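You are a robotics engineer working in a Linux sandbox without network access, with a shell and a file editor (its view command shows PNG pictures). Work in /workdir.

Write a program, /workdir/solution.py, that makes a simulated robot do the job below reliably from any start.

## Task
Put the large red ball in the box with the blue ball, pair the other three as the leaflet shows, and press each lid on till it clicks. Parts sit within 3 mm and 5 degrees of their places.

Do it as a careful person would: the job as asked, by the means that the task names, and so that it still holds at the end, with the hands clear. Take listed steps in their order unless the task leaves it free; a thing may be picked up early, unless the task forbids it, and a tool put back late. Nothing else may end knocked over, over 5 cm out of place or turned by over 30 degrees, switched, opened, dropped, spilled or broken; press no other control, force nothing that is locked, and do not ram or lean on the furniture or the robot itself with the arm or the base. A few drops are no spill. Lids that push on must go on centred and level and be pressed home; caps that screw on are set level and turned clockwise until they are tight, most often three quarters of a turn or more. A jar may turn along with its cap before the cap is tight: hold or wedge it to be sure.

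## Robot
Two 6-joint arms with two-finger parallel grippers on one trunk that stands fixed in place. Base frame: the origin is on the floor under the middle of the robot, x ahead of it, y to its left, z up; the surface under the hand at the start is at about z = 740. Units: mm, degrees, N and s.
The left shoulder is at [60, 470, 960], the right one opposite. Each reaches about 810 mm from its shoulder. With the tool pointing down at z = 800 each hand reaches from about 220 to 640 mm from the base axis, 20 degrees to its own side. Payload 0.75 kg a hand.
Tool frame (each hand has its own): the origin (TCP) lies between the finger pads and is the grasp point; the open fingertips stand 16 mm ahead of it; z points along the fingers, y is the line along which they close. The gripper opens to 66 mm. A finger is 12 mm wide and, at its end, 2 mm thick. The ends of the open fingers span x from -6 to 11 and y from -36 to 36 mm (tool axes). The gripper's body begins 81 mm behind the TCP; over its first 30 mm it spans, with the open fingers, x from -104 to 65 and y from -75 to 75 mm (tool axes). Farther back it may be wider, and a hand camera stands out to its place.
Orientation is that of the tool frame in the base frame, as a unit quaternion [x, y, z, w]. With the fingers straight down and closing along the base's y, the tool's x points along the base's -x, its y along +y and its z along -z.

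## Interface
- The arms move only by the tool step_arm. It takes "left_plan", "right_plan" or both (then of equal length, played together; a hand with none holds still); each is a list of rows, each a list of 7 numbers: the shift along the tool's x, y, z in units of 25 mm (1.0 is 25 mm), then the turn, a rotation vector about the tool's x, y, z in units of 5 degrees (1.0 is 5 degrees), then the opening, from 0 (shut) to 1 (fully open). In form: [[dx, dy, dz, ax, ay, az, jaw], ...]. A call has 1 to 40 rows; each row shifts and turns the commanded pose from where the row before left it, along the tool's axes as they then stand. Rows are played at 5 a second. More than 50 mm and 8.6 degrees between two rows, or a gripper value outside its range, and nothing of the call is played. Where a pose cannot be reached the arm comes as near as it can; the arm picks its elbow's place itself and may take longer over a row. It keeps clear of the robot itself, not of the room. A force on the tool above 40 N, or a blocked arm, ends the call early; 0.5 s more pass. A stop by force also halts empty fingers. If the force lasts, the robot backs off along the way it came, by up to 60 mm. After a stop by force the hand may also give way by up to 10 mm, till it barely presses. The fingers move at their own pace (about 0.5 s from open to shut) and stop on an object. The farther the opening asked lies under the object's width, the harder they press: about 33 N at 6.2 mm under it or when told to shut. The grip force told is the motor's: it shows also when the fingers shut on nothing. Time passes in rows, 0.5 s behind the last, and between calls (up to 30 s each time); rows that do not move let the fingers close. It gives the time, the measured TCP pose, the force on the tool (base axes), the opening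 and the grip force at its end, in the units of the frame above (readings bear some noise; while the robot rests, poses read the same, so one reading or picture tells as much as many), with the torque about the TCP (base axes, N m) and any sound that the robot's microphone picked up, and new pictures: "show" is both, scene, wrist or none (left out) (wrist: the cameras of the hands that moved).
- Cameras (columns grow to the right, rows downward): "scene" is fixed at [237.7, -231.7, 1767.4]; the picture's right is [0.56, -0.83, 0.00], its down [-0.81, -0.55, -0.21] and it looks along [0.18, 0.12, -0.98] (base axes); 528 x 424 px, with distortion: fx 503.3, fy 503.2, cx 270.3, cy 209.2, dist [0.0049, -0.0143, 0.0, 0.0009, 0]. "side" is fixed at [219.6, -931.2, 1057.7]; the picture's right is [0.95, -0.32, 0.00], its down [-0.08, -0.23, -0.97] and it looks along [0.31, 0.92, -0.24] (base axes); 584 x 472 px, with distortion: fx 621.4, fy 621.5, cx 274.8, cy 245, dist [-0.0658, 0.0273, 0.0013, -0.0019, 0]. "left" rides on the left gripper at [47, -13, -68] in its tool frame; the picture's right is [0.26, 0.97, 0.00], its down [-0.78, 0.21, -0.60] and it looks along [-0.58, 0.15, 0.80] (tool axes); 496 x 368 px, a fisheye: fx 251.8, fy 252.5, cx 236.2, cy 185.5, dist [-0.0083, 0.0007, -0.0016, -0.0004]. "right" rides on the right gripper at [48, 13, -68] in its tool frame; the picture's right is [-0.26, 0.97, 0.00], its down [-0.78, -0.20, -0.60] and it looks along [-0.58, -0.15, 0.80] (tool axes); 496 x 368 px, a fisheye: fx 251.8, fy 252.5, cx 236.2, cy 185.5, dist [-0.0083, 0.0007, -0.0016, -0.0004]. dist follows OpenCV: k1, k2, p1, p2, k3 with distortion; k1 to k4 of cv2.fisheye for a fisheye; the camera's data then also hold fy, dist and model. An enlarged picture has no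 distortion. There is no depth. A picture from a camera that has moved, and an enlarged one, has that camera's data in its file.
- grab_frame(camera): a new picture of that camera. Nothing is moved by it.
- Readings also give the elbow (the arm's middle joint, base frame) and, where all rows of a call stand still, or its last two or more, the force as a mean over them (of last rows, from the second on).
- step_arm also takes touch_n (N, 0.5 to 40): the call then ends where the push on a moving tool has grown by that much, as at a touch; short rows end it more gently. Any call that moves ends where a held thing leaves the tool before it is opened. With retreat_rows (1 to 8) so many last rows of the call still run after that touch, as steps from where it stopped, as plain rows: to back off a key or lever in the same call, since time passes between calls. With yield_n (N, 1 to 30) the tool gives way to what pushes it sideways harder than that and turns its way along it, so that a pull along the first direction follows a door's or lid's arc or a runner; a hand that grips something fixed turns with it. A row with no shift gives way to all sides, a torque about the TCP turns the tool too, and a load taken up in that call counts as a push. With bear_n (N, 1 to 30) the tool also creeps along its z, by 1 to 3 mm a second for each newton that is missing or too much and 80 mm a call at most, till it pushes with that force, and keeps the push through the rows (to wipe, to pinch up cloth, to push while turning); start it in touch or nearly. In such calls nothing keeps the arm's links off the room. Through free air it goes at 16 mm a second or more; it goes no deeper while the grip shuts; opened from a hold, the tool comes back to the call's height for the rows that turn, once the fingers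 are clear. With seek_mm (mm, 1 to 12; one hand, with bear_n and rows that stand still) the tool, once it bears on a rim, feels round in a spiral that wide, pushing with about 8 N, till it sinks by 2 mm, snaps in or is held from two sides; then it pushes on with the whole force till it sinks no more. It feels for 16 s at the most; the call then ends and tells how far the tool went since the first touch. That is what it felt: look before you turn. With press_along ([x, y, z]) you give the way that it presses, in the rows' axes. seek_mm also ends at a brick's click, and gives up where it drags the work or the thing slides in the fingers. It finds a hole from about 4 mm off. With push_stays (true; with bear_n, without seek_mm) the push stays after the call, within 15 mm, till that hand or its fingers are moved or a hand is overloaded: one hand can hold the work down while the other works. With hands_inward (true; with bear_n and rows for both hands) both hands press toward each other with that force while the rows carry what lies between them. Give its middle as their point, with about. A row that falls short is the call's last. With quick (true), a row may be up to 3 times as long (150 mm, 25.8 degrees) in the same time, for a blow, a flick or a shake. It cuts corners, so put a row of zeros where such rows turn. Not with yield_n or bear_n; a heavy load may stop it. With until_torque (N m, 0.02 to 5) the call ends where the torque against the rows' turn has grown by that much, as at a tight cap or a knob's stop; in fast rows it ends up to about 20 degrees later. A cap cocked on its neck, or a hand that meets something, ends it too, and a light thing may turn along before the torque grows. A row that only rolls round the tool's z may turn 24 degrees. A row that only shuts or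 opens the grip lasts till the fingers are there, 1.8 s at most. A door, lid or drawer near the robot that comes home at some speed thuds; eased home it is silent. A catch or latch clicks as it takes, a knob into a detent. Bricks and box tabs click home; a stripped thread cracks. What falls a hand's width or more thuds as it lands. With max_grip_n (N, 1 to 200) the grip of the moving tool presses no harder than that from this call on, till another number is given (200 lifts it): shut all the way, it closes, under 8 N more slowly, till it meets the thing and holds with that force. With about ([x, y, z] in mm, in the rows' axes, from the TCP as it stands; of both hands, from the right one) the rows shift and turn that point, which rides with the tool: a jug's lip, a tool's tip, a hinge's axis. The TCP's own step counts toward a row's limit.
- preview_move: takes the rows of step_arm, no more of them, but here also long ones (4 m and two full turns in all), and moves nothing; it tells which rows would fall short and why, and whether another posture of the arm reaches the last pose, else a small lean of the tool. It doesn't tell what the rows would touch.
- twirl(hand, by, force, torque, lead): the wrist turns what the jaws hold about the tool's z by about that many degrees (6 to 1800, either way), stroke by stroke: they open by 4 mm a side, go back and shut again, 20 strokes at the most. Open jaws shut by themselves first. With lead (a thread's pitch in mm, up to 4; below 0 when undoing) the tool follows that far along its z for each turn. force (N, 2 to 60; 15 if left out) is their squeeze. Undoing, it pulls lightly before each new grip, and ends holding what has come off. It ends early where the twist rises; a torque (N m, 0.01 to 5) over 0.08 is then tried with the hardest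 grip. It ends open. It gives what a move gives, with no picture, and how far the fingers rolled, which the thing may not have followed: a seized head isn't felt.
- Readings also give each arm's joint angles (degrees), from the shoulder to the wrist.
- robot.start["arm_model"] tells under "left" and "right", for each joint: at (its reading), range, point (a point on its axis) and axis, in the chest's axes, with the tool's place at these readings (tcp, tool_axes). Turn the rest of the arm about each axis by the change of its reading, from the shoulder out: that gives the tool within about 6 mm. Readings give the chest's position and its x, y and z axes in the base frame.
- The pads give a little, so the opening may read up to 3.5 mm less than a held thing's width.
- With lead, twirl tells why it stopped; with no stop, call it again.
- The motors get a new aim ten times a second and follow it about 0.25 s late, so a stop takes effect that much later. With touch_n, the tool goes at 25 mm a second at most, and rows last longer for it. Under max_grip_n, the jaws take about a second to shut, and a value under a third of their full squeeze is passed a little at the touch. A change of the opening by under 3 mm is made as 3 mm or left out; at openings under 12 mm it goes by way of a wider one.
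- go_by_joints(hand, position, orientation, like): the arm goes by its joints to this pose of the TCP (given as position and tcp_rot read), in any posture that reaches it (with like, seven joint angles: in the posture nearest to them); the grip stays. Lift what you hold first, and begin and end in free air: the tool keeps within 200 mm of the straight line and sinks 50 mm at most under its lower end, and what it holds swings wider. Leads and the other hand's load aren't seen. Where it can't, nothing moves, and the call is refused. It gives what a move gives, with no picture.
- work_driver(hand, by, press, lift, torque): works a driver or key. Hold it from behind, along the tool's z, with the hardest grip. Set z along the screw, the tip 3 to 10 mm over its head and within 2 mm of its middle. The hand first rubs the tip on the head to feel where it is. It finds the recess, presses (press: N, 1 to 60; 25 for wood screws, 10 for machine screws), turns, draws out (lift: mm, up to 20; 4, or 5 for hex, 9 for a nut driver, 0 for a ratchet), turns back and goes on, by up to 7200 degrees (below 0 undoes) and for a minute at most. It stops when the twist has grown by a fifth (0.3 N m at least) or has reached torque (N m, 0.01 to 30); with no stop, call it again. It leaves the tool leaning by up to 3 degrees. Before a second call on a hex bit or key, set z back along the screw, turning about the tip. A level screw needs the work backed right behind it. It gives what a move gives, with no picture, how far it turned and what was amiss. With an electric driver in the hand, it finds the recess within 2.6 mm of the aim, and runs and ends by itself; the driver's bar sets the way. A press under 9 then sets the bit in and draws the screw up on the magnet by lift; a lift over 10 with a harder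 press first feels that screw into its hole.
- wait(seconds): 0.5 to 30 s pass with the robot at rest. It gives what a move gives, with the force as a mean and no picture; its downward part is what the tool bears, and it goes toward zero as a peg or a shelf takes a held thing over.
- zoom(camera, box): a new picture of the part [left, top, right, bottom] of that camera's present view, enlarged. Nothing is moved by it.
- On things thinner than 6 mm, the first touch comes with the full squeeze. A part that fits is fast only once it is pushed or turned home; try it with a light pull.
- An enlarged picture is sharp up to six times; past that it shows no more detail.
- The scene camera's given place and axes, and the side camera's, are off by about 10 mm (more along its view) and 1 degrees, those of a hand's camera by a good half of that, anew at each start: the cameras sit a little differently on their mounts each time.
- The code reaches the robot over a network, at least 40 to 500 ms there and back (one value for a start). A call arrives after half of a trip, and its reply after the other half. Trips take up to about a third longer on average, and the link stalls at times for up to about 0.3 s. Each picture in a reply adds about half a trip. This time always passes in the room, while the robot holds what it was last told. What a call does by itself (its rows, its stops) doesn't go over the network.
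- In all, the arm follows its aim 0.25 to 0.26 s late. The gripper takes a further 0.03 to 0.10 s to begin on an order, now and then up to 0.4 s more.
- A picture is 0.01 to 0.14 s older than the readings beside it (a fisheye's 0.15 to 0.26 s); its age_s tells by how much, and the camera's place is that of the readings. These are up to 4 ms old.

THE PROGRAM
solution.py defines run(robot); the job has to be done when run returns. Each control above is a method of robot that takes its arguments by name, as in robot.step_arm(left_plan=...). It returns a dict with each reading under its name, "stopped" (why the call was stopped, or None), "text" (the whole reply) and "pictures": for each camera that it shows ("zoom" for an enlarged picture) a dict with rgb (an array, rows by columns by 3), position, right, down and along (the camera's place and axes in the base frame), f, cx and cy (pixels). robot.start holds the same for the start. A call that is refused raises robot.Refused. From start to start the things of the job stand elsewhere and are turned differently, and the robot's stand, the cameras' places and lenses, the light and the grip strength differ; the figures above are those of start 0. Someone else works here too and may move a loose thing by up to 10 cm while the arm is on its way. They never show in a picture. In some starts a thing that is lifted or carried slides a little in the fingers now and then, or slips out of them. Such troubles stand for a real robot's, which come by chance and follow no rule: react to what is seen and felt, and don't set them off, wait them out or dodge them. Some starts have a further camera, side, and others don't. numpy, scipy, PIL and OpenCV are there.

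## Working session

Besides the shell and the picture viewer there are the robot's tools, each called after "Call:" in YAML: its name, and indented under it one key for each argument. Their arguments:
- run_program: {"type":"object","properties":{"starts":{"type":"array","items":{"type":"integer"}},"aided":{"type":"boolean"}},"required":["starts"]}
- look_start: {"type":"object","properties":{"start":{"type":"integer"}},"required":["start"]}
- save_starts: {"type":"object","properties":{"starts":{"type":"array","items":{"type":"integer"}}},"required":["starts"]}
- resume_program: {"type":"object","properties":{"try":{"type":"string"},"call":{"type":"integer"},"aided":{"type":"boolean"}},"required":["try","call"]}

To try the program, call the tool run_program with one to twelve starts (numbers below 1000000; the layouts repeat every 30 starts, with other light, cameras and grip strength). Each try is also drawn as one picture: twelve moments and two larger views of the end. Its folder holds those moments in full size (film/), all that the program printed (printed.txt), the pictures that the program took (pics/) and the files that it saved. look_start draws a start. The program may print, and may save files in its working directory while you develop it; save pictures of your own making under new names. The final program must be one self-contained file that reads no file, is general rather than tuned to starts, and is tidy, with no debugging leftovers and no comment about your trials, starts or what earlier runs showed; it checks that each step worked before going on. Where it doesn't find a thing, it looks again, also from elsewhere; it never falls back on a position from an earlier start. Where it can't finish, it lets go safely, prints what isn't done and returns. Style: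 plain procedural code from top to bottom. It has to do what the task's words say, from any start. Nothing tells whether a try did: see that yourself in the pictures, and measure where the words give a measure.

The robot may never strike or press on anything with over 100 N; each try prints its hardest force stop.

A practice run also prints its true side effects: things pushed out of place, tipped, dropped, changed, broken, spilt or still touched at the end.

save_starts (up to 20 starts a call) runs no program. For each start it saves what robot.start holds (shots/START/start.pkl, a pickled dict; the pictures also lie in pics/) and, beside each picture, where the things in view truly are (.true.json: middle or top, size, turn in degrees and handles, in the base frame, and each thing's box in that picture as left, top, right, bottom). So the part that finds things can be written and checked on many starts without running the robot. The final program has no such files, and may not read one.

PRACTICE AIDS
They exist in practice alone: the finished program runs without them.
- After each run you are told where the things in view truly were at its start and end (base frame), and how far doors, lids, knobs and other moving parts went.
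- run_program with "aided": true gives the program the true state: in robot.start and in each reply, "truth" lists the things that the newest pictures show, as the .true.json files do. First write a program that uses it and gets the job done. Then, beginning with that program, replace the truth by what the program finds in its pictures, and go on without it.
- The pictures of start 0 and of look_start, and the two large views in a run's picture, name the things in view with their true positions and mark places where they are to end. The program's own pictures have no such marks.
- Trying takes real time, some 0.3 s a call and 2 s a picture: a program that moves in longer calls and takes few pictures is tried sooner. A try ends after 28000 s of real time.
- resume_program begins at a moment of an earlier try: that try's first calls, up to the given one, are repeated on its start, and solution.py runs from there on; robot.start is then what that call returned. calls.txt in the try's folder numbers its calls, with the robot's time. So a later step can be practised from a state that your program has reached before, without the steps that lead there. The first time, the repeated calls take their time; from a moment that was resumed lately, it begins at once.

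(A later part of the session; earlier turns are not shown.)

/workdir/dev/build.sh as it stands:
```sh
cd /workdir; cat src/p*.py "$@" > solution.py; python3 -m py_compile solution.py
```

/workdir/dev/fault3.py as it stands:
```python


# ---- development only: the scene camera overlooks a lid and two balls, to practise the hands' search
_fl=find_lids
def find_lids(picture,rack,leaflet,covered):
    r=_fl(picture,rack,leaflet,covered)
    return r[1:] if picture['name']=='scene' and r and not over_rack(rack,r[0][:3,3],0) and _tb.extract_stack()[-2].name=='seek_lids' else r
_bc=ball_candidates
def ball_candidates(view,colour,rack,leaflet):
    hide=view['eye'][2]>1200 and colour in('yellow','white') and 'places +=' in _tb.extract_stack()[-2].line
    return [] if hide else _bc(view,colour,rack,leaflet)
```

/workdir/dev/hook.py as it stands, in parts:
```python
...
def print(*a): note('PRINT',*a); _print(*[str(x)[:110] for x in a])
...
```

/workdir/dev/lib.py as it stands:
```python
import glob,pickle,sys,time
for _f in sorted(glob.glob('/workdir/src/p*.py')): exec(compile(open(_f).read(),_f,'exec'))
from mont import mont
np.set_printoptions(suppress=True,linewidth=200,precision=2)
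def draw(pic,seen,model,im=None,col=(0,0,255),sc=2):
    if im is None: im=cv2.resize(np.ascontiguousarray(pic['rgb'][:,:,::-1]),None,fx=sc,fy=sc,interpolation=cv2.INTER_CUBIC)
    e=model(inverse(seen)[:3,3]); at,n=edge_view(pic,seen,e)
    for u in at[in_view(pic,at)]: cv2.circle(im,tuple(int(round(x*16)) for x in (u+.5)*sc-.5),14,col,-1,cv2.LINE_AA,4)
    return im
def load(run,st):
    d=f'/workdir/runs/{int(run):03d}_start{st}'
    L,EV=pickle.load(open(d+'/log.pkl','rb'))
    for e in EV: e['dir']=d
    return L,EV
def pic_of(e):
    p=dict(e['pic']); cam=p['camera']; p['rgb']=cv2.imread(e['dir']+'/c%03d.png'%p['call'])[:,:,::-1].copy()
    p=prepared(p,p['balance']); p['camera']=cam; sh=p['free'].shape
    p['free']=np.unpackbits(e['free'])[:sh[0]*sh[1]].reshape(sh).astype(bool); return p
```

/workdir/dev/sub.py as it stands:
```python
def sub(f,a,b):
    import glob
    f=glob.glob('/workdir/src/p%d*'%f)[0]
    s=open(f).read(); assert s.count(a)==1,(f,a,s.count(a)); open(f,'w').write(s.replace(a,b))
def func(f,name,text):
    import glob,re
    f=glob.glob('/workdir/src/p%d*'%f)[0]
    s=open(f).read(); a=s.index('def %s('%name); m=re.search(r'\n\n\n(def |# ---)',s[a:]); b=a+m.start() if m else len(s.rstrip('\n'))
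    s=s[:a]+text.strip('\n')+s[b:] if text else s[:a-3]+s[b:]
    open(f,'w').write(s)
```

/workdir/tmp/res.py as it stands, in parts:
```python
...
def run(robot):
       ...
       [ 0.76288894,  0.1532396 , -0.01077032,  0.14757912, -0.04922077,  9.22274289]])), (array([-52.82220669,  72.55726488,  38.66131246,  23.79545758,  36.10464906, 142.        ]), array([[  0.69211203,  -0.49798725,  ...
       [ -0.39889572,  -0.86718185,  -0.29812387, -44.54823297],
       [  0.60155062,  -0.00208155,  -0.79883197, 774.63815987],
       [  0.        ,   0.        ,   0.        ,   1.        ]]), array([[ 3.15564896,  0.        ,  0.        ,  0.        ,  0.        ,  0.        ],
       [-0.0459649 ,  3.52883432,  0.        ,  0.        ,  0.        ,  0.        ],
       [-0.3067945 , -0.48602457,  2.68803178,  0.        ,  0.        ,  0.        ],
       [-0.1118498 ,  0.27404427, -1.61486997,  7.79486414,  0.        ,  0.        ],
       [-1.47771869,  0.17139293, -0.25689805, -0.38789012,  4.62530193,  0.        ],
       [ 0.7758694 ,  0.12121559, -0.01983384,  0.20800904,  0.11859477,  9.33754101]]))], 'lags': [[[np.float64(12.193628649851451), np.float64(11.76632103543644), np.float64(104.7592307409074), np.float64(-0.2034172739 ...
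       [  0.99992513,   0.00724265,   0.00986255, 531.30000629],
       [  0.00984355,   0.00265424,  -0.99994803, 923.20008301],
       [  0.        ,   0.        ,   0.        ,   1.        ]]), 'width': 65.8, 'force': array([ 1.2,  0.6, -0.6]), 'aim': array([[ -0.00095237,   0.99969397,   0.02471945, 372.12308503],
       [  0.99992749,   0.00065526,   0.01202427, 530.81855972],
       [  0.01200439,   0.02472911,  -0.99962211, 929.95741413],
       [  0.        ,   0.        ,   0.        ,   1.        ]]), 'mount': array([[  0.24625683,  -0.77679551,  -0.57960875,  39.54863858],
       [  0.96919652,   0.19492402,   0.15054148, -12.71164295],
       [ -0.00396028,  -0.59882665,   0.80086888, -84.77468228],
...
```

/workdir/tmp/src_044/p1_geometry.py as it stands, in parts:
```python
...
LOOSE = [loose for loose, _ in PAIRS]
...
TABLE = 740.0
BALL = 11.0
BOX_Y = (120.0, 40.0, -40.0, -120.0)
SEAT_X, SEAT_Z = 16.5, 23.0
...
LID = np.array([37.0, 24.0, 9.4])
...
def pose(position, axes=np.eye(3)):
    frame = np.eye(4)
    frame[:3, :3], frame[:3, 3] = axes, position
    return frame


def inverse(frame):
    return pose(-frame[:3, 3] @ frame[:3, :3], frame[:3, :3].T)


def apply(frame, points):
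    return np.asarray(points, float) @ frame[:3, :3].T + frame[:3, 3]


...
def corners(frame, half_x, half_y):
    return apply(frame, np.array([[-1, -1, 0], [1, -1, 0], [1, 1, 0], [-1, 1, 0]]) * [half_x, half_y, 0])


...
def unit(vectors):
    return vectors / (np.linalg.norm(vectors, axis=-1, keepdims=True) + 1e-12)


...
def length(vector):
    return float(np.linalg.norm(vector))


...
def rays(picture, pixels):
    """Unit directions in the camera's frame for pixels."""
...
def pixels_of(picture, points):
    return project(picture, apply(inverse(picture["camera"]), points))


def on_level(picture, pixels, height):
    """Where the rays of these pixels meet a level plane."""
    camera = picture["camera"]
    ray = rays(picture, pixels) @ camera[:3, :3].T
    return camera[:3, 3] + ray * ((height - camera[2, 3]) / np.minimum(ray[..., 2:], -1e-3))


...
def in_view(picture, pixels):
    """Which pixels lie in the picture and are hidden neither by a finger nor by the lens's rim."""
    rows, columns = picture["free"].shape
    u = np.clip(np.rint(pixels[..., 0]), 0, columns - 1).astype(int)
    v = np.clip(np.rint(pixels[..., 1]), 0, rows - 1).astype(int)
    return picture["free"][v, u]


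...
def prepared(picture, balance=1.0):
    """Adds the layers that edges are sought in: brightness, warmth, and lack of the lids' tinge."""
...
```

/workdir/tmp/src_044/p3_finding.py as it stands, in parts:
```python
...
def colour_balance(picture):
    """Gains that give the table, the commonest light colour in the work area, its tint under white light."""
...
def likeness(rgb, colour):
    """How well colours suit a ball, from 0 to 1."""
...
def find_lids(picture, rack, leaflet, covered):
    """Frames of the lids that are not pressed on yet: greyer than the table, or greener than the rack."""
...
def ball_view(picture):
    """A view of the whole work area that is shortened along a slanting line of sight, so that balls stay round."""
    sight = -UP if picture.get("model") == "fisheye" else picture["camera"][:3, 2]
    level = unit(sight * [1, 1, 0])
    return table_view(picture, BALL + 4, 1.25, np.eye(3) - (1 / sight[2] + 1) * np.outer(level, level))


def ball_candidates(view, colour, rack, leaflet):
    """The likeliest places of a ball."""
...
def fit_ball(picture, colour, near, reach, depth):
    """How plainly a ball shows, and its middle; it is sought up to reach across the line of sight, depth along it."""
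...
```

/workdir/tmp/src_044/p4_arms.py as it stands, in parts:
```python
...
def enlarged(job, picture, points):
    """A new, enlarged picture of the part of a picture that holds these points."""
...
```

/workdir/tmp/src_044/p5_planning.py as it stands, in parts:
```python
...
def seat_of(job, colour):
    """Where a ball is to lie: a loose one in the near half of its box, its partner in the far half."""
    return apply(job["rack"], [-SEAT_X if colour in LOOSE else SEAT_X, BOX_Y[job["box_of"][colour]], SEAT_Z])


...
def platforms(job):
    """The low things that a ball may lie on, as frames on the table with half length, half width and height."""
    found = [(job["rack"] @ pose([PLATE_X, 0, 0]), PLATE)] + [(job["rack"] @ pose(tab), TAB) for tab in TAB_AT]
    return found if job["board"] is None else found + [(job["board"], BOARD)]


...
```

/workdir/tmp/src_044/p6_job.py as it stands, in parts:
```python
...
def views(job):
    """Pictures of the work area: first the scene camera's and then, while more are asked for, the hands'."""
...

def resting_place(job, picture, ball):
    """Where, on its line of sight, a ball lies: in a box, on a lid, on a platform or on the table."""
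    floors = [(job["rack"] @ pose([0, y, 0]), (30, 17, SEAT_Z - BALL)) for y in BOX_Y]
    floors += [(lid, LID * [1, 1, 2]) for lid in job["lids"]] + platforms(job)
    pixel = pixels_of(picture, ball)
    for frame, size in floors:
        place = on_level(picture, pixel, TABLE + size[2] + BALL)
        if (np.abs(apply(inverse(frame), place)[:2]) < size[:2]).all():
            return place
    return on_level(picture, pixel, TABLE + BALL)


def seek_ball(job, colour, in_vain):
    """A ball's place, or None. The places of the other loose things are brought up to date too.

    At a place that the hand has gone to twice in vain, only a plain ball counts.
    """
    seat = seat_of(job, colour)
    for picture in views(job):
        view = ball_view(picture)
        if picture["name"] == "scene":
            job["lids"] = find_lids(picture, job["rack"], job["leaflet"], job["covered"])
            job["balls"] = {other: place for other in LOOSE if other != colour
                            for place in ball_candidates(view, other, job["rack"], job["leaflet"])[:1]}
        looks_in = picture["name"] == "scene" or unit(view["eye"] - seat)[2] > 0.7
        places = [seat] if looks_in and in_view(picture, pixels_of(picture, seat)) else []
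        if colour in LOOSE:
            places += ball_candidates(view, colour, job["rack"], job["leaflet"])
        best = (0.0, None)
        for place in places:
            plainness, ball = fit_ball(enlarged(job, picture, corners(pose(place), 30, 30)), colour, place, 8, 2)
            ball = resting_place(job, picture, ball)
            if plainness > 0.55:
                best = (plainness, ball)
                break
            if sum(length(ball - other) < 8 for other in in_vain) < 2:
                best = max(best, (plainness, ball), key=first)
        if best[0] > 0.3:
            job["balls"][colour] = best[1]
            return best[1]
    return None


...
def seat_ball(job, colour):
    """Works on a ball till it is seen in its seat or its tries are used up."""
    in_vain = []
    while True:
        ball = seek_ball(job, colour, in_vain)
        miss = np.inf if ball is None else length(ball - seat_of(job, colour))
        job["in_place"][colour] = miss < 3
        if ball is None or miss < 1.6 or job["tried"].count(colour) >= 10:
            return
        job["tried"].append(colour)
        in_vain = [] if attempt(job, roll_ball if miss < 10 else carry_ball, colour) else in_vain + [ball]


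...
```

```bash
cd /workdir && mv dev/mont.py dev/pm.py && cat > dev/mont.py <<'EOF'
import cv2,numpy as np
def mont(ims,cols,path,sc=1,labels=None):
    ims=[cv2.resize(i,None,fx=sc,fy=sc,interpolation=cv2.INTER_AREA if sc<1 else cv2.INTER_CUBIC) for i in ims]
    h=max(i.shape[0] for i in ims); w=max(i.shape[1] for i in ims)
    out=np.zeros((h*-(-len(ims)//cols),w*cols,3),np.uint8)
    for k,i in enumerate(ims):
        if labels: cv2.putText(i,str(labels[k]),(3,14),0,.45,(0,255,255),1)
        out[k//cols*h:k//cols*h+i.shape[0],k%cols*w:k%cols*w+i.shape[1]]=i
    cv2.imwrite(path,out)
EOF
cat > tmp/w.py <<'EOF'
import sys,json; sys.path.insert(0,'/workdir/dev')
exec(open('/workdir/dev/lib.py').read())
d='/workdir/runs/045_start1023/pics/'
def raw(n):
    f=glob.glob(d+'%03d_*.png'%n)[0]; p=json.load(open(f[:-3]+'json')); p['rgb']=cv2.imread(f)[:,:,::-1].copy(); return p
br=colour_balance(prepared(raw(30))); bs=colour_balance(raw(7)); bl=colour_balance(raw(11)); print(br,bs,bl)
for n,b,(u,v) in ((122,br,(186,77)),(130,br,(181,85)),(134,br,(170,99)),(186,br,(167,80)),(115,bs,(178,144)),(181,br,(191,174)),(207,bs,(186,142)),(264,bl,(122,282))):
    p=prepared(raw(n),b); u=int(u/.7); v=int(v/.7); r=12 if p.get('model')=='fisheye' else 20
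    c=p['colour'][v-r:v+r,u-r:u+r].reshape(-1,3); sur=p['colour'][v-3*r:v+3*r,u-3*r:u+3*r].reshape(-1,3)
    print(n,np.median(c,0),np.median(c/c.max(1,keepdims=True),0),'around',np.median(sur,0),np.median(sur/sur.max(1,keepdims=True),0),np.percentile(sur.mean(1),65),likeness(c/np.clip(np.percentile(sur.mean(1),65),.5,1),'white').mean())
EOF
python tmp/w.py; cat src/p2* | sed -n 1,210p
```

```text
[0.85 0.86 1.  ] [0.86 0.86 0.98] [0.85 0.87 0.99]
122 [1.18 1.17 1.2 ] [0.98 0.97 1.  ] around [0.92 0.85 0.71] [1.   0.91 0.76] 0.8767896 1.0
130 [1.26 1.25 1.3 ] [0.97 0.96 1.  ] around [0.94 0.87 0.74] [1.   0.91 0.76] 0.89137536 1.0
134 [1.04 1.03 1.05] [0.99 0.98 1.  ] around [0.91 0.84 0.72] [1.   0.91 0.76] 0.8708953 1.0
186 [1.25 1.23 1.28] [0.98 0.96 1.  ] around [0.94 0.86 0.73] [1.   0.91 0.77] 0.90657645 1.0
115 [1.35 1.35 1.4 ] [0.97 0.96 1.  ] around [1.09 0.99 0.84] [1.   0.96 0.96] 1.099979 1.0
181 [1.35 1.34 1.39] [0.97 0.97 1.  ] around [1.09 0.99 0.81] [1.   0.92 0.76] 1.0333407 0.9999298
207 [1.21 1.2  1.26] [0.96 0.96 1.  ] around [0.83 0.82 0.8 ] [0.95 0.94 1.  ] 0.94437367 0.9938905
264 [1.31 1.3  1.36] [0.97 0.96 1.  ] around [1.   0.98 1.  ] [0.96 0.95 1.  ] 1.1271027 0.99783206


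# ---------------------------------------------------------------- edge models and their fit

def edge_points(start, end, higher, layer, spacing, weight=1.0):
    """Rows of: point, direction, side on which the layer is higher, layer, weight."""
    start, end = np.array(start, float), np.array(end, float)
    count = max(2, int(length(end - start) / spacing))
    points = start + np.outer((np.arange(count) + 0.5) / count, end - start)
    return np.c_[points, np.tile(np.r_[unit(end - start), higher, layer, weight], (count, 1))]


def rectangle_points(centre, half_x, half_y, inside, layer, spacing, weight=1.0):
    points = corners(pose(centre), half_x, half_y)
    inward = np.array([[0, 1, 0], [-1, 0, 0], [0, -1, 0], [1, 0, 0]])
    return np.vstack([edge_points(points[i], points[(i + 1) % 4], inside * inward[i], layer, spacing, weight)
                      for i in range(4)])


def hidden_by_block(points, eye, low, high):
    way = eye - points
    way = np.where(np.abs(way) < 1e-9, 1e-9, way)
    a, b = (np.array(low) - points) / way, (np.array(high) - points) / way
    enter, leave = np.minimum(a, b).max(1), np.maximum(a, b).min(1)
    return (enter < leave) & (leave > 0) & (enter < 1)


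def hidden_by_ball(points, eye, centre, radius):
    way = unit(eye - points)
    along = ((centre - points) * way).sum(1)
    return (along > 0) & (np.linalg.norm(points + along[:, None] * way - centre, axis=1) < radius)


def rack_edges(eye, lidded=()):
    """The rack's edges that can be seen from eye, all in the rack's frame."""
    parts = [rectangle_points((PLATE_X, 0, PLATE[2]), *PLATE[:2], -1, 1, 6, 0.5),
             rectangle_points((PLATE_X, 0, 0), *PLATE[:2], -1, 1, 6, 0.3)]
    parts[0] = parts[0][((eye - parts[0][:, :3]) * parts[0][:, 6:9]).sum(1) < 0]
    blocks = [((-74.7, -164.8, 0.1), (49.3, 164.8, 7.8))]
    for box, y in enumerate(BOX_Y):
        parts.append(rectangle_points((-58.1, y, 8.1), 13, 28, 1, 0, 3))
        rim = rectangle_points((0, y, RIM_Z), 33.2, 20.2, 1, 0, 2.5)
        outward = -((eye - rim[:, :3]) * rim[:, 6:9]).sum(1) / (eye[2] - RIM_Z)
        parts.append(rim[(outward > 0.1) | (outward < -0.6)])
        parts.append(rectangle_points((0, y, RIM_Z - 0.2), 29.8, 16.8, -1, 0, 2.5, 0.6))
        if box not in lidded:
            parts.append(rectangle_points((0, y, SHOULDER_Z), 37, 24, 1, 0, 3))
        blocks += [((-41.5, y - 28.5, 8), (41.5, y + 28.5, 15)), ((-36.8, y - 23.8, 8), (36.8, y + 23.8, 21.8)),
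                   ((-33.4, y - 20.4, 8), (33.4, y + 20.4, 29.6))]
    edges = np.vstack(parts)
    for low, high in blocks:
        edges = edges[~hidden_by_block(edges[:, :3], eye, low, high)]
    for centre in [np.array([x, y, SEAT_Z]) for x in (-SEAT_X, SEAT_X) for y in BOX_Y]:
        edges = edges[~hidden_by_ball(edges[:, :3], eye, centre, BALL + 0.7)]
    return edges


def leaflet_edges():
    """The foot of the standing leaflet and the lower part of its sides."""
    across, rise = np.array([0, LEAFLET_HALF, 0]), about_y(-LEAFLET_SLOPE) @ [200, 0, 0]
    sides = [edge_points(corner, corner + rise, unit(corner), 1, 3) for corner in (-across, across)]
    return np.vstack([edge_points(-across, across, (-1, 0, 0), 1, 4), *sides])


def ball_edges(eye):
    """The outline of a ball that lies at the origin."""
    toward = unit(eye)
    across = unit(np.cross(toward, np.eye(3)[np.abs(toward).argmin()]))
    angles = np.linspace(0, 2 * np.pi, 90, endpoint=False)[:, None]
    spoke = np.cos(angles) * across + np.sin(angles) * np.cross(toward, across)
    sine = min(BALL / length(eye), 0.9)
    points = BALL * (sine * toward + np.sqrt(1 - sine * sine) * spoke)
    return np.c_[points, np.cross(toward, spoke), spoke, np.full(90, 3), np.ones(90)]


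def lid_edges(eye, layer):
    """The outline of a lid that lies at the origin. Its clear walls do not show at a grazing angle."""
    parts = []
    for axis in range(3):
        along, one, other = np.roll(np.eye(3), axis, 0)
        for a in (one, -one):
            for b in (other, -other):
                middle, half = (a + b) * LID, along * (LID - 1)
                shows = [unit(eye - face * LID) @ face > (0 if face[2] else 0.35) for face in (a, b)]
                if shows[0] != shows[1]:
                    parts.append(edge_points(middle - half, middle + half, a + b, layer, 1.0))
    return np.vstack(parts)


def finger_section(opening, back, side):
    """Corners of a finger's cross-section, that far back from its tip, in the frame between the tips."""
    inner, outer = opening / 2 + 0.099 * back, opening / 2 + 1.93 + 0.426 * min(back, 58)
    front, rear = min(4.9 + 0.202 * back + 0.8 * max(back - 54, 0), 25), -4.9 - 0.361 * back
    return np.array([[front, side * outer, -back], [front, side * inner, -back],
                     [rear, side * inner, -back], [rear, side * outer, -back]])


def finger_edges(opening):
    parts = []
    for side in (-1, 1):
        tip, near, far = (finger_section(opening, back, side) for back in (0, 1, 36))
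        parts += [edge_points(near[0], far[0], (0, side, 0), 0, 1.0), edge_points(near[2], far[2], (-1, 0, 0), 0, 1.0),
                  edge_points(tip[1] - [1, 0, 0], tip[2] + [1, 0, 0], (0, 0, 1), 0, 0.6)]
    return np.vstack(parts)


def edge_view(picture, seen, edges):
    """Pixels of edge points, and the normals there that point to the higher side."""
    at, ahead, beside = (project(picture, apply(seen, edges[:, :3] + 0.2 * offset))
                         for offset in (0, edges[:, 3:6], edges[:, 6:9]))
    normal = unit(ahead - at) @ np.array([[0, 1], [-1, 0]])
    return at, normal * np.sign(((beside - at) * normal).sum(1, keepdims=True))


def edge_slopes(picture, at, normal, layer, reach):
    """How strongly an edge shows along each normal, in half pixels from -reach to reach.

    Layers 0 and 1 have to rise; at a lid's edge (2) the warmth rises as the tinge ends; 3 is any change of colour.
    """
    steps = np.arange(-reach - 1, reach + 1.1, 0.5)
    line = at[:, None] + steps[None, :, None] * normal[:, None]
    along = (normal @ np.array([[0, 1], [-1, 0]]))[:, None]
    taps = 1.7 * np.arange(-3, 4) if layer[0] == 2 else (-1.5, 0, 1.5)
    values = np.mean([sample(picture["colour" if layer[0] == 3 else "layers"], line + k * along) for k in taps], 0)
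    if layer[0] == 3:
        light = values ** 2.2 / (2.2 * values.mean(1, keepdims=True) ** 1.2 + 0.05)
        return steps[2:-2], np.linalg.norm(light[:, 4:] - light[:, :-4], axis=2)
    rise = values[:, 4:] - values[:, :-4]
    if layer[0] == 2:
        both = np.maximum(rise[..., 1:].sum(2), 0) * np.maximum(rise[..., 2] - 0.02, 0)
        no_glare = np.clip(2 - rise[..., 0] / 0.1, 0, 1)
        return steps[2:-2], 1.4 * np.sqrt(both) * no_glare
    return steps[2:-2], rise[np.arange(len(at)), :, layer.astype(int)]


def refine_fit(picture, seen, guess, model, centre, spread, reaches):
    """Pulls the pose of a model in the camera's frame onto the edges in the picture."""
    failed = dict(seen=seen, score=0.0, share=0.0, count=0, doubt=np.diag(spread ** 2))
    for reach in reaches:
        edges = model(inverse(seen)[:3, 3])
        at, normal = edge_view(picture, seen, edges)
        keep = in_view(picture, at)
        edges, at, normal = edges[keep], at[keep], normal[keep]
        if len(edges) < 20:
            return failed
        steps, slope = edge_slopes(picture, at, normal, edges[:, 9], reach + 1)
        before, middle, after = slope[:, :-2], slope[:, 1:-1], slope[:, 2:]
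        strength = np.where((middle >= before) & (middle > after), np.clip(middle / 0.12 - 0.15, 0, 1), 0)
        offsets = steps[1:-1] + 0.25 * (before - after) / np.minimum(before - 2 * middle + after, -1e-6)
        offsets = np.where(strength > 0, offsets, 0)
        jacobian = np.stack([((project(picture, apply(seen @ nudge(0.05 * step, centre), edges[:, :3])) - at)
                              * normal).sum(1) / 0.05 for step in np.eye(6)], 1)
        so_far = gap(inverse(guess) @ seen @ pose(centre), pose(centre))
        step, index = np.zeros(6), np.arange(len(at))
        for width in (0.7 * reach, 0.5 * reach, 0.35 * reach):
            miss = offsets - (jacobian @ step)[:, None]
            liking = strength / (1 + (miss / width) ** 2) ** 2
            best = liking.argmax(1)
            weight = liking[index, best] * edges[:, 10]
            normal_matrix = jacobian.T @ (jacobian * weight[:, None]) + np.diag(spread ** -2.0)
            step = np.linalg.solve(normal_matrix, jacobian.T @ (weight * offsets[index, best]) - so_far / spread ** 2)
        seen = seen @ nudge(step, centre)
    penalty = 0.3 * (((so_far + step) / spread) ** 2).sum()
    return dict(seen=seen, score=weight.sum() - penalty, share=weight.sum() / edges[:, 10].sum(), count=len(edges),
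                doubt=np.linalg.inv(normal_matrix))


def likely_poses(picture, guess, model, centre, spread, wanted):
    """Poses about the guess at which the model lies on edges, found by a shrinking random search."""
    edges = model(inverse(guess)[:3, 3])
    at, normal = edge_view(picture, guess, edges)
    size = np.array(picture["free"].shape[::-1])
    near = np.flatnonzero((np.abs(at - size / 2) < size / 2 + 20).all(1))
    near = near[::max(1, len(near) // 250)]
    if len(near) < 20:
        return []
    edges, normal = edges[near], normal[near]
    layer, index = edges[:, 9].astype(int), np.arange(len(edges))
    random = np.random.default_rng(0)
    steps = random.normal(size=(1500, 6)) * spread
    for blur, scatter in ((3.0, 0.25), (2.0, 0.1), (1.3, 0.0)):
        layers = cv2.GaussianBlur(picture["layers"], (0, 0), blur)
        points = np.einsum("nij,mj->nmi", turn(steps[:, 3:]), edges[:, :3] - centre) + centre + steps[:, None, :3]
        at = project(picture, apply(guess, points))
        slope = sum(sample(np.gradient(layers, axis=1 - axis), at)[:, index, layer] * normal[:, axis]
                    for axis in (0, 1))
        score = (np.clip(slope * blur / 0.06, -0.5, 1) * in_view(picture, at) * edges[:, 10]).sum(1)
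        order = np.argsort(0.3 * ((steps / spread) ** 2).sum(1) - score)[:40]
        steps, at = steps[order], at[order]
        if scatter:
            steps = np.vstack([steps, np.repeat(steps, 15, 0) + random.normal(size=(600, 6)) * spread * scatter])
    chosen = []
    for i in range(len(steps)):
        if len(chosen) < wanted and all(np.abs(at[i] - at[j]).mean() > 1.5 for j in chosen):
            chosen.append(i)
    return [guess @ nudge(steps[i], centre) for i in chosen]


def fit_model(picture, guess, model, centre, spread, enough):
    """Best pose of a model in the camera's frame; spread is the guess's doubt in mm and degrees about centre."""
    centre, spread = np.array(centre, float), np.array(spread, float)
    reaches = (8, 6, 4, 3, 2.5, 2.5)
    best = refine_fit(picture, guess, guess, model, centre, spread, reaches)
    if best["share"] < enough:
        for start in likely_poses(picture, guess, model, centre, spread, 4):
            fit = refine_fit(picture, start, guess, model, centre, spread, reaches[1:])
            if fit["score"] > best["score"]:
                best = fit
    return best
```

```bash
cd /workdir && cat >> tmp/w.py <<'EOF'
_r=refine_fit; F=[]
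def refine_fit(*a):
    f=_r(*a); F.append((round(f['share'],2),f['count'],round(length(f['seen'][:3,3])))); return f
_b=ball_scores; B=[]
def ball_scores(*a):
    s=_b(*a); B.append(round(float(s.max()),2)); return s
for n,(u,v),rpx in ((122,(186,77),13),(130,(181,85),13),(134,(170,99),16),(186,(167,80),15)):
    p=prepared(raw(n),br); print(n,p['camera'][:3,3])
    for dist in range(104,170,6):
        near=apply(p['camera'],rays(p,np.array([u,v])/.7)*dist); F.clear(); B.clear()
        print('  ',dist,round(fit_ball(p,'white',near,10,3)[0],2),B,max(F))
EOF
python tmp/w.py | tail -n +10 | sed 's/np.float64//g'
```

```text
122 [ 453.9 -328.5  886.6]
   104 0.0 [0.49, 0.46, 0.52, 0.41, 0.55] ((0.25), 90, 110)
   110 0.0 [0.57, 0.55, 0.58, 0.51, 0.6] ((0.26), 90, 117)
   116 0.0 [0.61, 0.59, 0.64, 0.58, 0.67] ((0.27), 90, 121)
   122 0.0 [0.67, 0.65, 0.69, 0.63, 0.7] ((0.26), 90, 122)
   128 0.0 [0.7, 0.7, 0.71, 0.68, 0.71] ((0.27), 90, 131)
   134 0.0 [0.71, 0.71, 0.71, 0.7, 0.73] ((0.29), 90, 137)
   140 0.82 [0.74, 0.72, 0.77, 0.71, 0.82] ((0.8), 90, 155)
   146 0.91 [0.84, 0.8, 0.88, 0.75, 0.91] ((0.84), 90, 156)
   152 0.94 [0.92, 0.9, 0.94, 0.86, 0.95] ((0.85), 90, 157)
   158 0.95 [0.95, 0.94, 0.96, 0.93, 0.96] ((0.84), 90, 157)
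   164 0.96 [0.96, 0.96, 0.96, 0.95, 0.96] ((0.81), 90, 158)
130 [ 454.8 -352.1  885. ]
   104 0.0 [0.48, 0.44, 0.5, 0.39, 0.53] ((0.22), 90, 115)
   110 0.0 [0.55, 0.53, 0.55, 0.48, 0.57] ((0.23), 90, 116)
   116 0.64 [0.58, 0.57, 0.6, 0.55, 0.64] ((0.34), 90, 127)
   122 0.68 [0.65, 0.62, 0.67, 0.59, 0.68] ((0.33), 90, 129)
   128 0.69 [0.69, 0.68, 0.7, 0.66, 0.72] ((0.33), 90, 130)
   134 0.71 [0.73, 0.71, 0.74, 0.69, 0.76] ((0.32), 90, 131)
   140 0.83 [0.77, 0.75, 0.79, 0.74, 0.83] ((0.81), 90, 156)
   146 0.92 [0.85, 0.81, 0.89, 0.77, 0.92] ((0.85), 90, 157)
   152 0.94 [0.93, 0.9, 0.94, 0.87, 0.96] ((0.86), 90, 157)
   158 0.96 [0.96, 0.95, 0.97, 0.94, 0.97] ((0.86), 90, 158)
   164 0.97 [0.97, 0.97, 0.97, 0.96, 0.97] ((0.84), 90, 159)
134 [ 454.5 -342.1  852.8]
   104 0.65 [0.65, 0.62, 0.66, 0.58, 0.67] ((0.3), 90, 108)
   110 0.75 [0.69, 0.67, 0.7, 0.65, 0.75] ((0.88), 90, 124)
   116 0.87 [0.77, 0.72, 0.83, 0.7, 0.87] ((0.89), 90, 124)
   122 0.91 [0.88, 0.85, 0.91, 0.8, 0.91] ((0.89), 90, 125)
   128 0.91 [0.91, 0.91, 0.91, 0.9, 0.9] ((0.89), 90, 125)
   134 0.88 [0.88, 0.9, 0.86, 0.91, 0.85] ((0.87), 90, 125)
   140 0.86 [0.83, 0.85, 0.81, 0.86, 0.79] ((0.87), 90, 125)
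   146 0.0 [0.77, 0.79, 0.75, 0.8, 0.73] ((0.28), 90, 143)
   152 0.75 [0.7, 0.73, 0.67, 0.75, 0.64] ((0.32), 90, 145)
   158 0.67 [0.62, 0.65, 0.6, 0.67, 0.6] ((0.31), 90, 151)
   164 0.0 [0.6, 0.6, 0.6, 0.6, 0.59] ((0.3), 90, 164)
186 [ 548.5 -303.8  864.3]
   104 0.0 [0.61, 0.58, 0.63, 0.54, 0.65] ((0.29), 90, 111)
   110 0.0 [0.67, 0.65, 0.69, 0.61, 0.72] ((0.28), 90, 117)
   116 0.65 [0.73, 0.71, 0.76, 0.68, 0.78] ((0.92), 90, 134)
   122 0.86 [0.79, 0.77, 0.82, 0.75, 0.86] ((0.95), 90, 134)
   128 0.92 [0.87, 0.84, 0.9, 0.8, 0.92] ((0.96), 90, 134)
   134 0.92 [0.92, 0.91, 0.93, 0.89, 0.94] ((0.96), 90, 134)
   140 0.93 [0.93, 0.93, 0.93, 0.93, 0.92] ((0.95), 90, 135)
   146 0.92 [0.92, 0.92, 0.92, 0.93, 0.92] ((0.93), 90, 135)
   152 0.86 [0.91, 0.91, 0.91, 0.91, 0.91] ((0.35), 90, 155)
   158 0.91 [0.91, 0.91, 0.9, 0.91, 0.9] ((0.38), 90, 157)
   164 0.89 [0.89, 0.9, 0.89, 0.9, 0.89] ((0.4), 90, 164)
```

```bash
cd /workdir && cat > tmp/e.py <<'EOF'
import sys; sys.path.insert(0,'dev')
from sub import *
func(6,'resting_place','''def resting_place(job, picture, ball):
    """Where, on its line of sight, a ball lies: in a box, on a platform, on the table or on a lid that lies there."""
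    pixel = pixels_of(picture, ball)
    on_table = on_level(picture, pixel, TABLE + BALL)
    lids = [lid for lid in job["lids"] if (np.abs(apply(inverse(lid), on_table)[:2]) < LID[:2] + 5).all()]
    floors = [(job["rack"] @ pose([0, y, 0]), (30, 17, SEAT_Z - BALL)) for y in BOX_Y]
    for frame, size in floors + [(lid, LID * [1, 1, 2]) for lid in lids] + platforms(job):
        place = on_level(picture, pixel, TABLE + size[2] + BALL)
        if (np.abs(apply(inverse(frame), place)[:2]) < size[:2]).all():
            return place
    return on_table
''')
func(6,'seek_ball','''def seek_ball(job, colour, in_vain):
    """A ball's place, or None. The places of the other loose things are brought up to date too.

    A place that the hand has gone to twice in vain counts only if no view shows the ball elsewhere.
    """
    seat, doubted = seat_of(job, colour), None
    for picture in views(job):
        view = ball_view(picture)
        if picture["name"] == "scene":
            job["lids"] = find_lids(picture, job["rack"], job["leaflet"], job["covered"])
            job["balls"] = {other: place for other in LOOSE if other != colour
                            for place in ball_candidates(view, other, job["rack"], job["leaflet"])[:1]}
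        looks_in = picture["name"] == "scene" or unit(view["eye"] - seat)[2] > 0.7
        places = [seat] if looks_in and in_view(picture, pixels_of(picture, seat)) else []
        if colour in LOOSE:
            places += ball_candidates(view, colour, job["rack"], job["leaflet"])
        best = (0.0, None)
        for place in places:
            plainness, ball = fit_ball(enlarged(job, picture, corners(pose(place), 30, 30)), colour, place, 8, 2)
            ball = resting_place(job, picture, ball)
            if plainness > 0.3 and sum(length(ball - other) < 8 for other in in_vain) >= 2:
                doubted = ball
            else:
                best = max(best, (plainness, ball), key=first)
            if best[0] > 0.55:
                break
        if best[0] > 0.3:
            return best[1]
    return doubted
''')
sub(6,'''        job["tried"].append(colour)
        in_vain =''','''        job["balls"][colour] = ball
        job["tried"].append(colour)
        in_vain =''')
EOF
python tmp/e.py; grep -n '"balls"' src/*; sed -n 1,60p src/p5*; python dev/pm.py runs/045_start1023 5 0.7 207 208 209 210 252 253 257 264 269 281 285 296
```

```text
src/p5_planning.py:35:    things = [(pose(ball), (10, 10, BALL)) for ball in job["balls"].values()] + [(lid, LID) for lid in job["lids"]]
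src/p6_job.py:45:            job["balls"] = {other: place for other in LOOSE if other != colour
src/p6_job.py:182:    ball = job["balls"].pop(colour)
src/p6_job.py:211:    ball = job["balls"][colour]
src/p6_job.py:224:    arms, ball = list(job["arms"].values()), job["balls"][colour]
src/p6_job.py:252:        job["balls"][colour] = ball


# ---------------------------------------------------------------- planning

def seat_of(job, colour):
    """Where a ball is to lie: a loose one in the near half of its box, its partner in the far half."""
    return apply(job["rack"], [-SEAT_X if colour in LOOSE else SEAT_X, BOX_Y[job["box_of"][colour]], SEAT_Z])


def home_of(job, box):
    """The frame of a lid that is on a box."""
    return job["rack"] @ pose([0, BOX_Y[box], SHOULDER_Z + LID[2]])


def platforms(job):
    """The low things that a ball may lie on, as frames on the table with half length, half width and height."""
    found = [(job["rack"] @ pose([PLATE_X, 0, 0]), PLATE)] + [(job["rack"] @ pose(tab), TAB) for tab in TAB_AT]
    return found if job["board"] is None else found + [(job["board"], BOARD)]


def obstacles(job, spared=None):
    """The blocks that a hand keeps off, as inverse frames and half sizes; the thing at spared is left out."""
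    rack = job["rack"]
    blocks = [(pose([0, 0, TABLE - 100]), (2000, 2000, 100)), (pose([0, 0, TABLE]), (190, 2000, 100)),
              *platforms(job)]
    for y in BOX_Y:
        frame = rack @ pose([0, y, 0])
        blocks.append((frame, (41.5, 28.5, 15)))
        for side in (-1, 1):
            blocks += [(frame @ pose([side * 33, 0, 0]), (3, 23, RIM_Z)),
                       (frame @ pose([0, side * 20, 0]), (36, 3, RIM_Z))]
    if job["leaflet"] is not None:
        blocks.append((job["leaflet"] @ pose([0, 0, 0], about_y(-LEAFLET_SLOPE)) @ pose([150, 0, -100]),
                       (190, LEAFLET_HALF + 8, 106)))
    things = [(pose(ball), (10, 10, BALL)) for ball in job["balls"].values()] + [(lid, LID) for lid in job["lids"]]
    things += [(rack @ pose([SEAT_X, y, SEAT_Z]), (9, 9, BALL)) for y in BOX_Y]
    blocks += [(home_of(job, box), LID) for box in job["covered"]]
    blocks += [thing for thing in things if spared is None or length(thing[0][:3, 3] - spared) > 15]
    return np.array([inverse(frame) for frame, _ in blocks]), np.array([half for _, half in blocks], float)


def hand_points(opening):
    """Points on a hand's surface, in the frame between the fingertips."""
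    sections = [finger_section(opening, back, side) for back in (0, 6, 14, 25, 40, 58, 75) for side in (-1, 1)]
    fingers = [np.vstack([section, (section[0] + section[3]) / 2]) for section in sections]
    body = (np.mgrid[-38:29:3j, -77:77:7j, -92:-118:2j], np.mgrid[40:63:2j, -28:28:3j, -90:-116:2j],
            np.mgrid[-123:-63:3j, -26:26:3j, -117:-163:2j])
    return np.vstack(fingers + [part.reshape(3, -1).T for part in body])


def reach_cost(arm, tips):
    """Grows toward the joints' limits."""
    joints = joints_for(arm, tips)
    room = np.minimum(joints - PLAN_LIMITS[0], PLAN_LIMITS[1] - joints) / PLAN_EASE
    return AT_LIMIT * (np.maximum(1 - room, 0) ** 4).sum()


def touch_cost(blocks, points, tips):
    """Grows as a part of the hand comes near a block; parts far from the fingertips keep more room."""
    frames, halves = blocks
```

View /workdir/tmp/m.png

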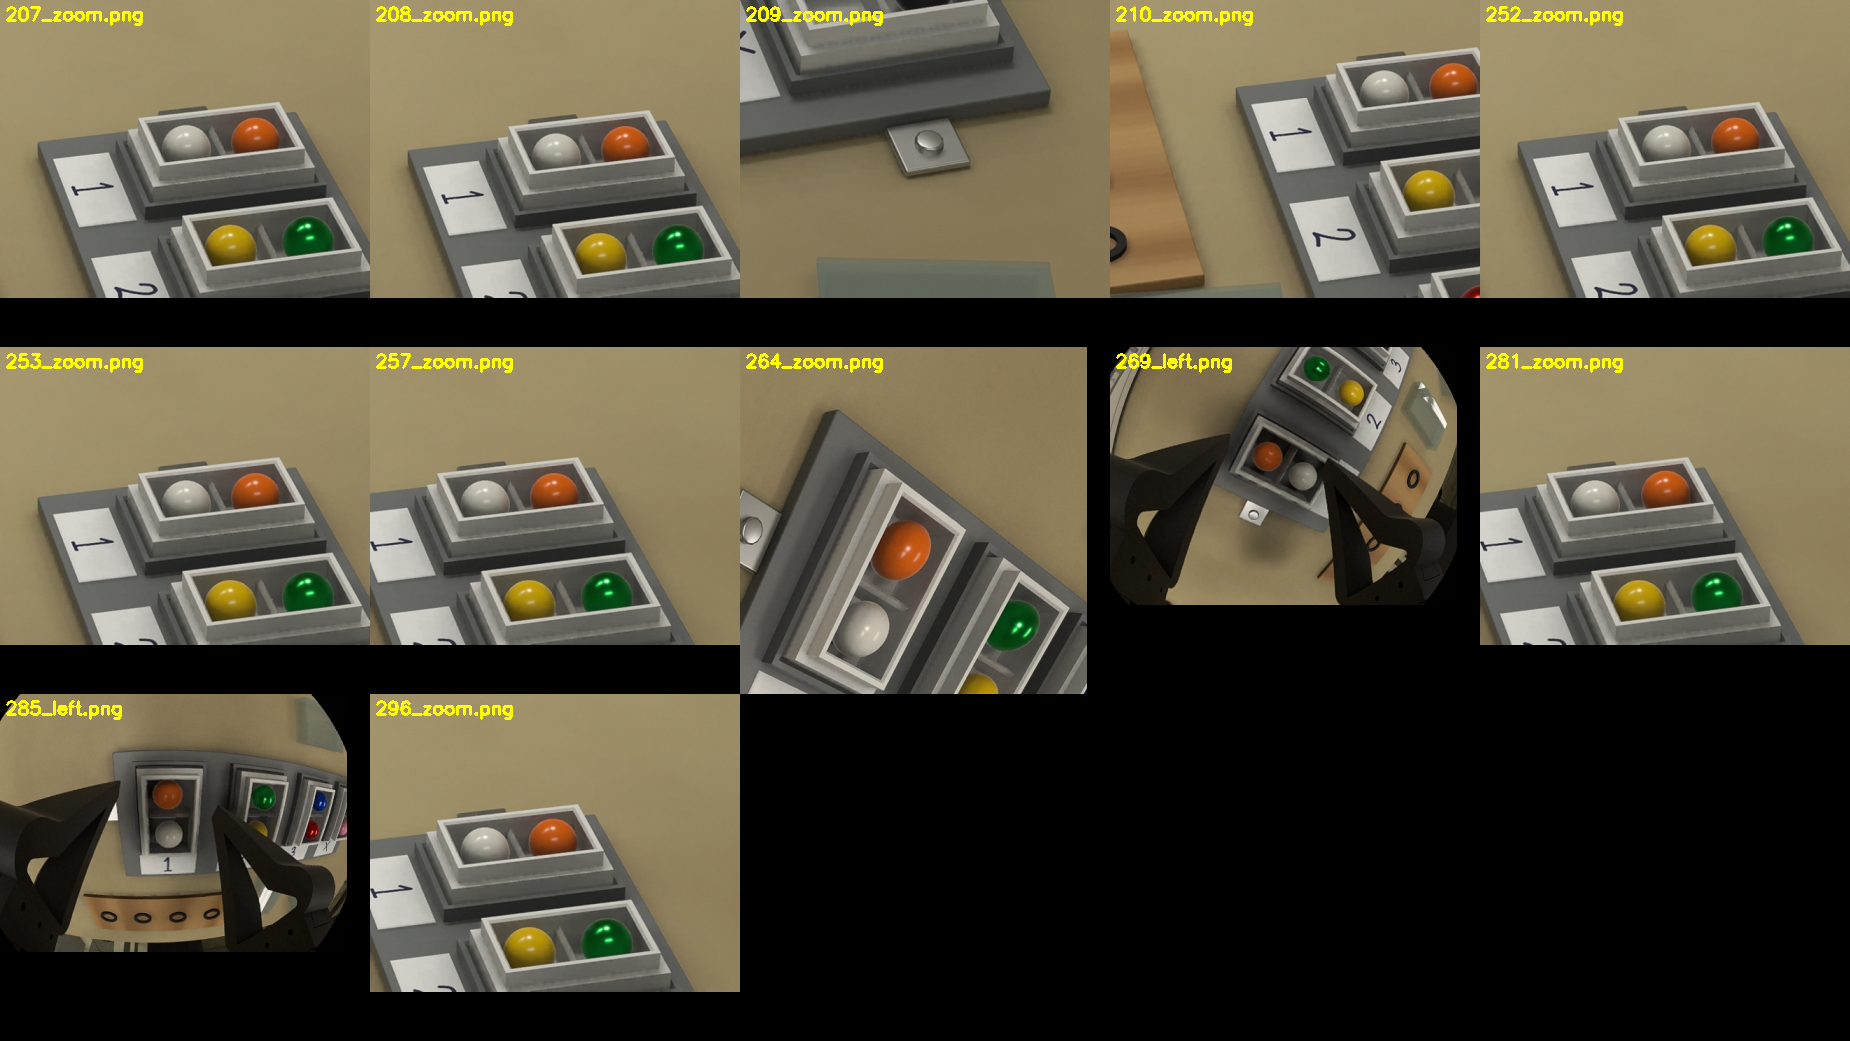

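```bash
cd /workdir && sh dev/build.sh dev/hook.py && python -c "import solution" && echo ok
```

```text
ok
```

Call:
run_program:
  starts: [1023]
  aided: true

```text
start 1023: the program ran to its end; ended at 1213 s after 493 calls; force stops 0; side effects: none; picture: runs/046_start1023/film.png
truly, at the start (base frame, mm): sample box middle [485.0, 30.0, 759.0], turned -90.0 degrees; large ball middle [502.0, 30.0, 763.0], turned -90.0 degrees; sample box middle [485.0, -50.0, 759.0], turned -90.0 degrees; large ball middle [502.0, -50.0, 763.0], turned -90.0 degrees; sample box middle [485.0, -130.0, 759.0], turned -90.0 degrees; large ball middle [502.0, -130.0, 763.0], turned -90.0 degrees; sample box middle [485.0, -210.0, 759.0], turned -90.0 degrees; large ball middle [502.0, -210.0, 763.0], turned -90.0 degrees; large ball middle [505.0, -322.0, 751.0], turned 42.0 degrees; large ball middle [328.0, 181.0, 751.0], turned -160.0 degrees; large ball middle [345.0, -153.0, 751.0], turned -54.0 degrees; large ball middle [273.0, -32.0, 751.0], turned -112.0 degrees; box lid middle [357.0, -108.0, 749.0], turned -96.0 degrees; box lid middle [306.0, -214.0, 749.0], turned 121.0 degrees; box lid middle [457.0, -352.0, 749.0], turned -104.0 degrees; box lid middle [584.0, -138.0, 749.0], turned 5.0 degrees
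truly, at the end (base frame, mm): sample box middle [485.0, 30.0, 759.0], turned -90.0 degrees; large ball middle [501.0, 30.0, 763.0], turned -90.0 degrees; sample box middle [485.0, -50.0, 759.0], turned -90.0 degrees; large ball middle [502.0, -50.0, 763.0], turned -90.0 degrees; sample box middle [485.0, -130.0, 759.0], turned -90.0 degrees; large ball middle [501.0, -130.0, 763.0], turned -90.0 degrees; sample box middle [485.0, -210.0, 759.0], turned -90.0 degrees; large ball middle [502.0, -210.0, 763.0], turned -90.0 degrees; large ball middle [468.0, 31.0, 763.0], turned -139.0 degrees; large ball middle [469.0, -51.0, 763.0], turned -6.0 degrees; large ball middle [468.0, -130.0, 763.0], turned 17.0 degrees; large ball middle [468.0, -210.0, 763.0], turned -138.0 degrees; box lid middle [485.0, -130.0, 772.0], turned 90.0 degrees; box lid middle [485.0, -50.0, 772.0], turned -90.0 degrees; box lid middle [485.0, -210.0, 772.0], turned -90.0 degrees; box lid middle [485.0, 30.0, 772.0], turned -90.0 degrees
Trying again: a lid is not where it was
```

```bash
cd /workdir && grep "SEEK\|ROLL\|ball orange" runs/046_start1023/notes.txt; sh dev/build.sh dev/hook.py dev/fault3.py && python -c "import solution" && echo ok
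```

```text
[39] SEEK red (([338., -173., 751.]), ([-123.5, -23.6, -12. ]))
[62] SEEK red (([461., -149., 763.]), ([0.1, 0.1, 0. ]))
[65] SEEK yellow (([320., 161., 751.]), ([-141. , 230.2, -12. ]))
[94] SEEK yellow (([461., -70., 763.]), ([-0., -1., 0.]))
[97] SEEK white (([498., -342., 751.]), ([37.6, -352.9, -12. ]))
[131] SEEK white (([461., 12., 763.]), ([0.6, 1. , 0. ]))
[134] SEEK pink (([265., -51., 751.]), ([-195.8, 177.9, -12. ]))
[156] SEEK pink (([460., -230., 763.]), ([-0.7, -0.6, 0. ]))
[158] SEEK red (([461., -149., 763.]), ([0.1, 0.2, 0. ]))
[160] SEEK blue (([494., -149., 763.]), ([0.4, 0.1, 0. ]))
[163] SEEK yellow (([461., -70., 763.]), ([-0., -1., 0.]))
[165] SEEK green (([494., -69., 763.]), ([0.4, 0.3, 0. ]))
[170] SEEK white (([461., 12., 763.]), ([0.6, 1. , 0. ]))
[172] ball orange 0.00 [494. 11. 763.] [2.5 2.3 4.4]
[179] ball orange 0.71 [494. 11. 763.] [0.5 -3. -1.8]
[179] SEEK orange (([494., 10., 763.]), ([-0.2, -1.4, 0. ]))
[182] SEEK pink (([460., -230., 763.]), ([-0.7, -0.6, 0. ]))
[184] SEEK black (([494., -229., 763.]), ([0.3, 0.2, 0. ]))
[307] SEEK red (([461., -149., 763.]), ([0.1, 0.1, 0. ]))
[309] SEEK blue (([494., -149., 763.]), ([0.4, 0.1, 0. ]))
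[312] SEEK yellow (([461., -70., 763.]), ([-0., -1., 0.]))
[314] SEEK green (([494., -69., 763.]), ([0.4, 0.3, 0. ]))
[316] SEEK pink (([460., -230., 763.]), ([-0.7, -0.6, 0. ]))
[318] SEEK black (([494., -230., 763.]), ([-0.1, -0.7, 0. ]))
ok
```

Call:
run_program:
  starts: [557,573]
  aided: true

```text
start 557: the program ran to its end; ended at 1257 s after 465 calls; force stops 0; side effects: none; picture: runs/047_start557/film.png
truly, at the start (base frame, mm): sample box middle [485.0, 80.0, 759.0], turned -90.0 degrees; large ball middle [502.0, 80.0, 763.0], turned -90.0 degrees; sample box middle [485.0, 0.0, 759.0], turned -90.0 degrees; large ball middle [502.0, 0.0, 763.0], turned -90.0 degrees; sample box middle [485.0, -80.0, 759.0], turned -90.0 degrees; large ball middle [502.0, -80.0, 763.0], turned -90.0 degrees; sample box middle [485.0, -160.0, 759.0], turned -90.0 degrees; large ball middle [502.0, -160.0, 763.0], turned -90.0 degrees; large ball middle [591.0, -185.0, 751.0], turned -156.0 degrees; large ball middle [373.0, 221.0, 751.0], turned 133.0 degrees; large ball middle [302.0, 260.0, 751.0], turned 177.0 degrees; large ball middle [565.0, 75.0, 751.0], turned -48.0 degrees; box lid middle [578.0, -30.0, 749.0], turned -159.0 degrees; box lid middle [332.0, -74.0, 749.0], turned 12.0 degrees; box lid middle [379.0, -252.0, 749.0], turned 3.0 degrees; box lid middle [610.0, -321.0, 749.0], turned -110.0 degrees
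truly, at the end (base frame, mm): sample box middle [485.0, 80.0, 759.0], turned -90.0 degrees; large ball middle [501.0, 80.0, 763.0], turned -90.0 degrees; sample box middle [485.0, 0.0, 759.0], turned -90.0 degrees; large ball middle [501.0, -1.0, 763.0], turned -90.0 degrees; sample box middle [485.0, -80.0, 759.0], turned -90.0 degrees; large ball middle [501.0, -80.0, 763.0], turned -90.0 degrees; sample box middle [485.0, -160.0, 759.0], turned -90.0 degrees; large ball middle [501.0, -160.0, 763.0], turned -90.0 degrees; large ball middle [468.0, 81.0, 763.0], turned 62.0 degrees; large ball middle [468.0, -1.0, 763.0], turned -81.0 degrees; large ball middle [468.0, -81.0, 763.0], turned -35.0 degrees; large ball middle [467.0, -161.0, 763.0], turned -49.0 degrees; box lid middle [485.0, 81.0, 773.0], turned 90.0 degrees; box lid middle [485.0, -160.0, 772.0], turned 90.0 degrees; box lid middle [484.0, -1.0, 773.0], turned -90.0 degrees; box lid middle [485.0, -80.0, 772.0], turned 90.0 degrees

start 573: the program ran to its end; ended at 948 s after 402 calls; force stops 0; side effects: none; picture: runs/047_start573/film.png
truly, at the start (base frame, mm): sample box middle [485.0, 30.0, 759.0], turned -90.0 degrees; large ball middle [502.0, 30.0, 763.0], turned -90.0 degrees; sample box middle [485.0, -50.0, 759.0], turned -90.0 degrees; large ball middle [502.0, -50.0, 763.0], turned -90.0 degrees; sample box middle [485.0, -130.0, 759.0], turned -90.0 degrees; large ball middle [502.0, -130.0, 763.0], turned -90.0 degrees; sample box middle [485.0, -210.0, 759.0], turned -90.0 degrees; large ball middle [502.0, -210.0, 763.0], turned -90.0 degrees; large ball middle [505.0, -322.0, 751.0], turned 42.0 degrees; large ball middle [328.0, 181.0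, 751.0], turned -160.0 degrees; large ball middle [345.0, -153.0, 751.0], turned -54.0 degrees; large ball middle [273.0, -32.0, 751.0], turned -112.0 degrees; box lid middle [357.0, -108.0, 749.0], turned -96.0 degrees; box lid middle [306.0, -214.0, 749.0], turned 121.0 degrees; box lid middle [457.0, -352.0, 749.0], turned -104.0 degrees; box lid middle [584.0, -138.0, 749.0], turned 5.0 degrees
truly, at the end (base frame, mm): sample box middle [485.0, 30.0, 759.0], turned -90.0 degrees; large ball middle [501.0, 30.0, 763.0], turned -90.0 degrees; sample box middle [485.0, -50.0, 759.0], turned -90.0 degrees; large ball middle [501.0, -51.0, 763.0], turned -90.0 degrees; sample box middle [485.0, -130.0, 759.0], turned -90.0 degrees; large ball middle [502.0, -130.0, 763.0], turned -90.0 degrees; sample box middle [485.0, -210.0, 759.0], turned -90.0 degrees; large ball middle [501.0, -210.0, 763.0], turned -90.0 degrees; large ball middle [469.0, 30.0, 763.0], turned -120.0 degrees; large ball middle [468.0, -50.0, 763.0], turned -6.0 degrees; large ball middle [469.0, -129.0, 763.0], turned 14.0 degrees; large ball middle [468.0, -210.0, 763.0], turned 40.0 degrees; box lid middle [485.0, -210.0, 772.0], turned -90.0 degrees; box lid middle [485.0, -130.0, 772.0], turned 90.0 degrees; box lid middle [485.0, -50.0, 772.0], turned 90.0 degrees; box lid middle [485.0, 30.0, 772.0], turned -90.0 degrees
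```

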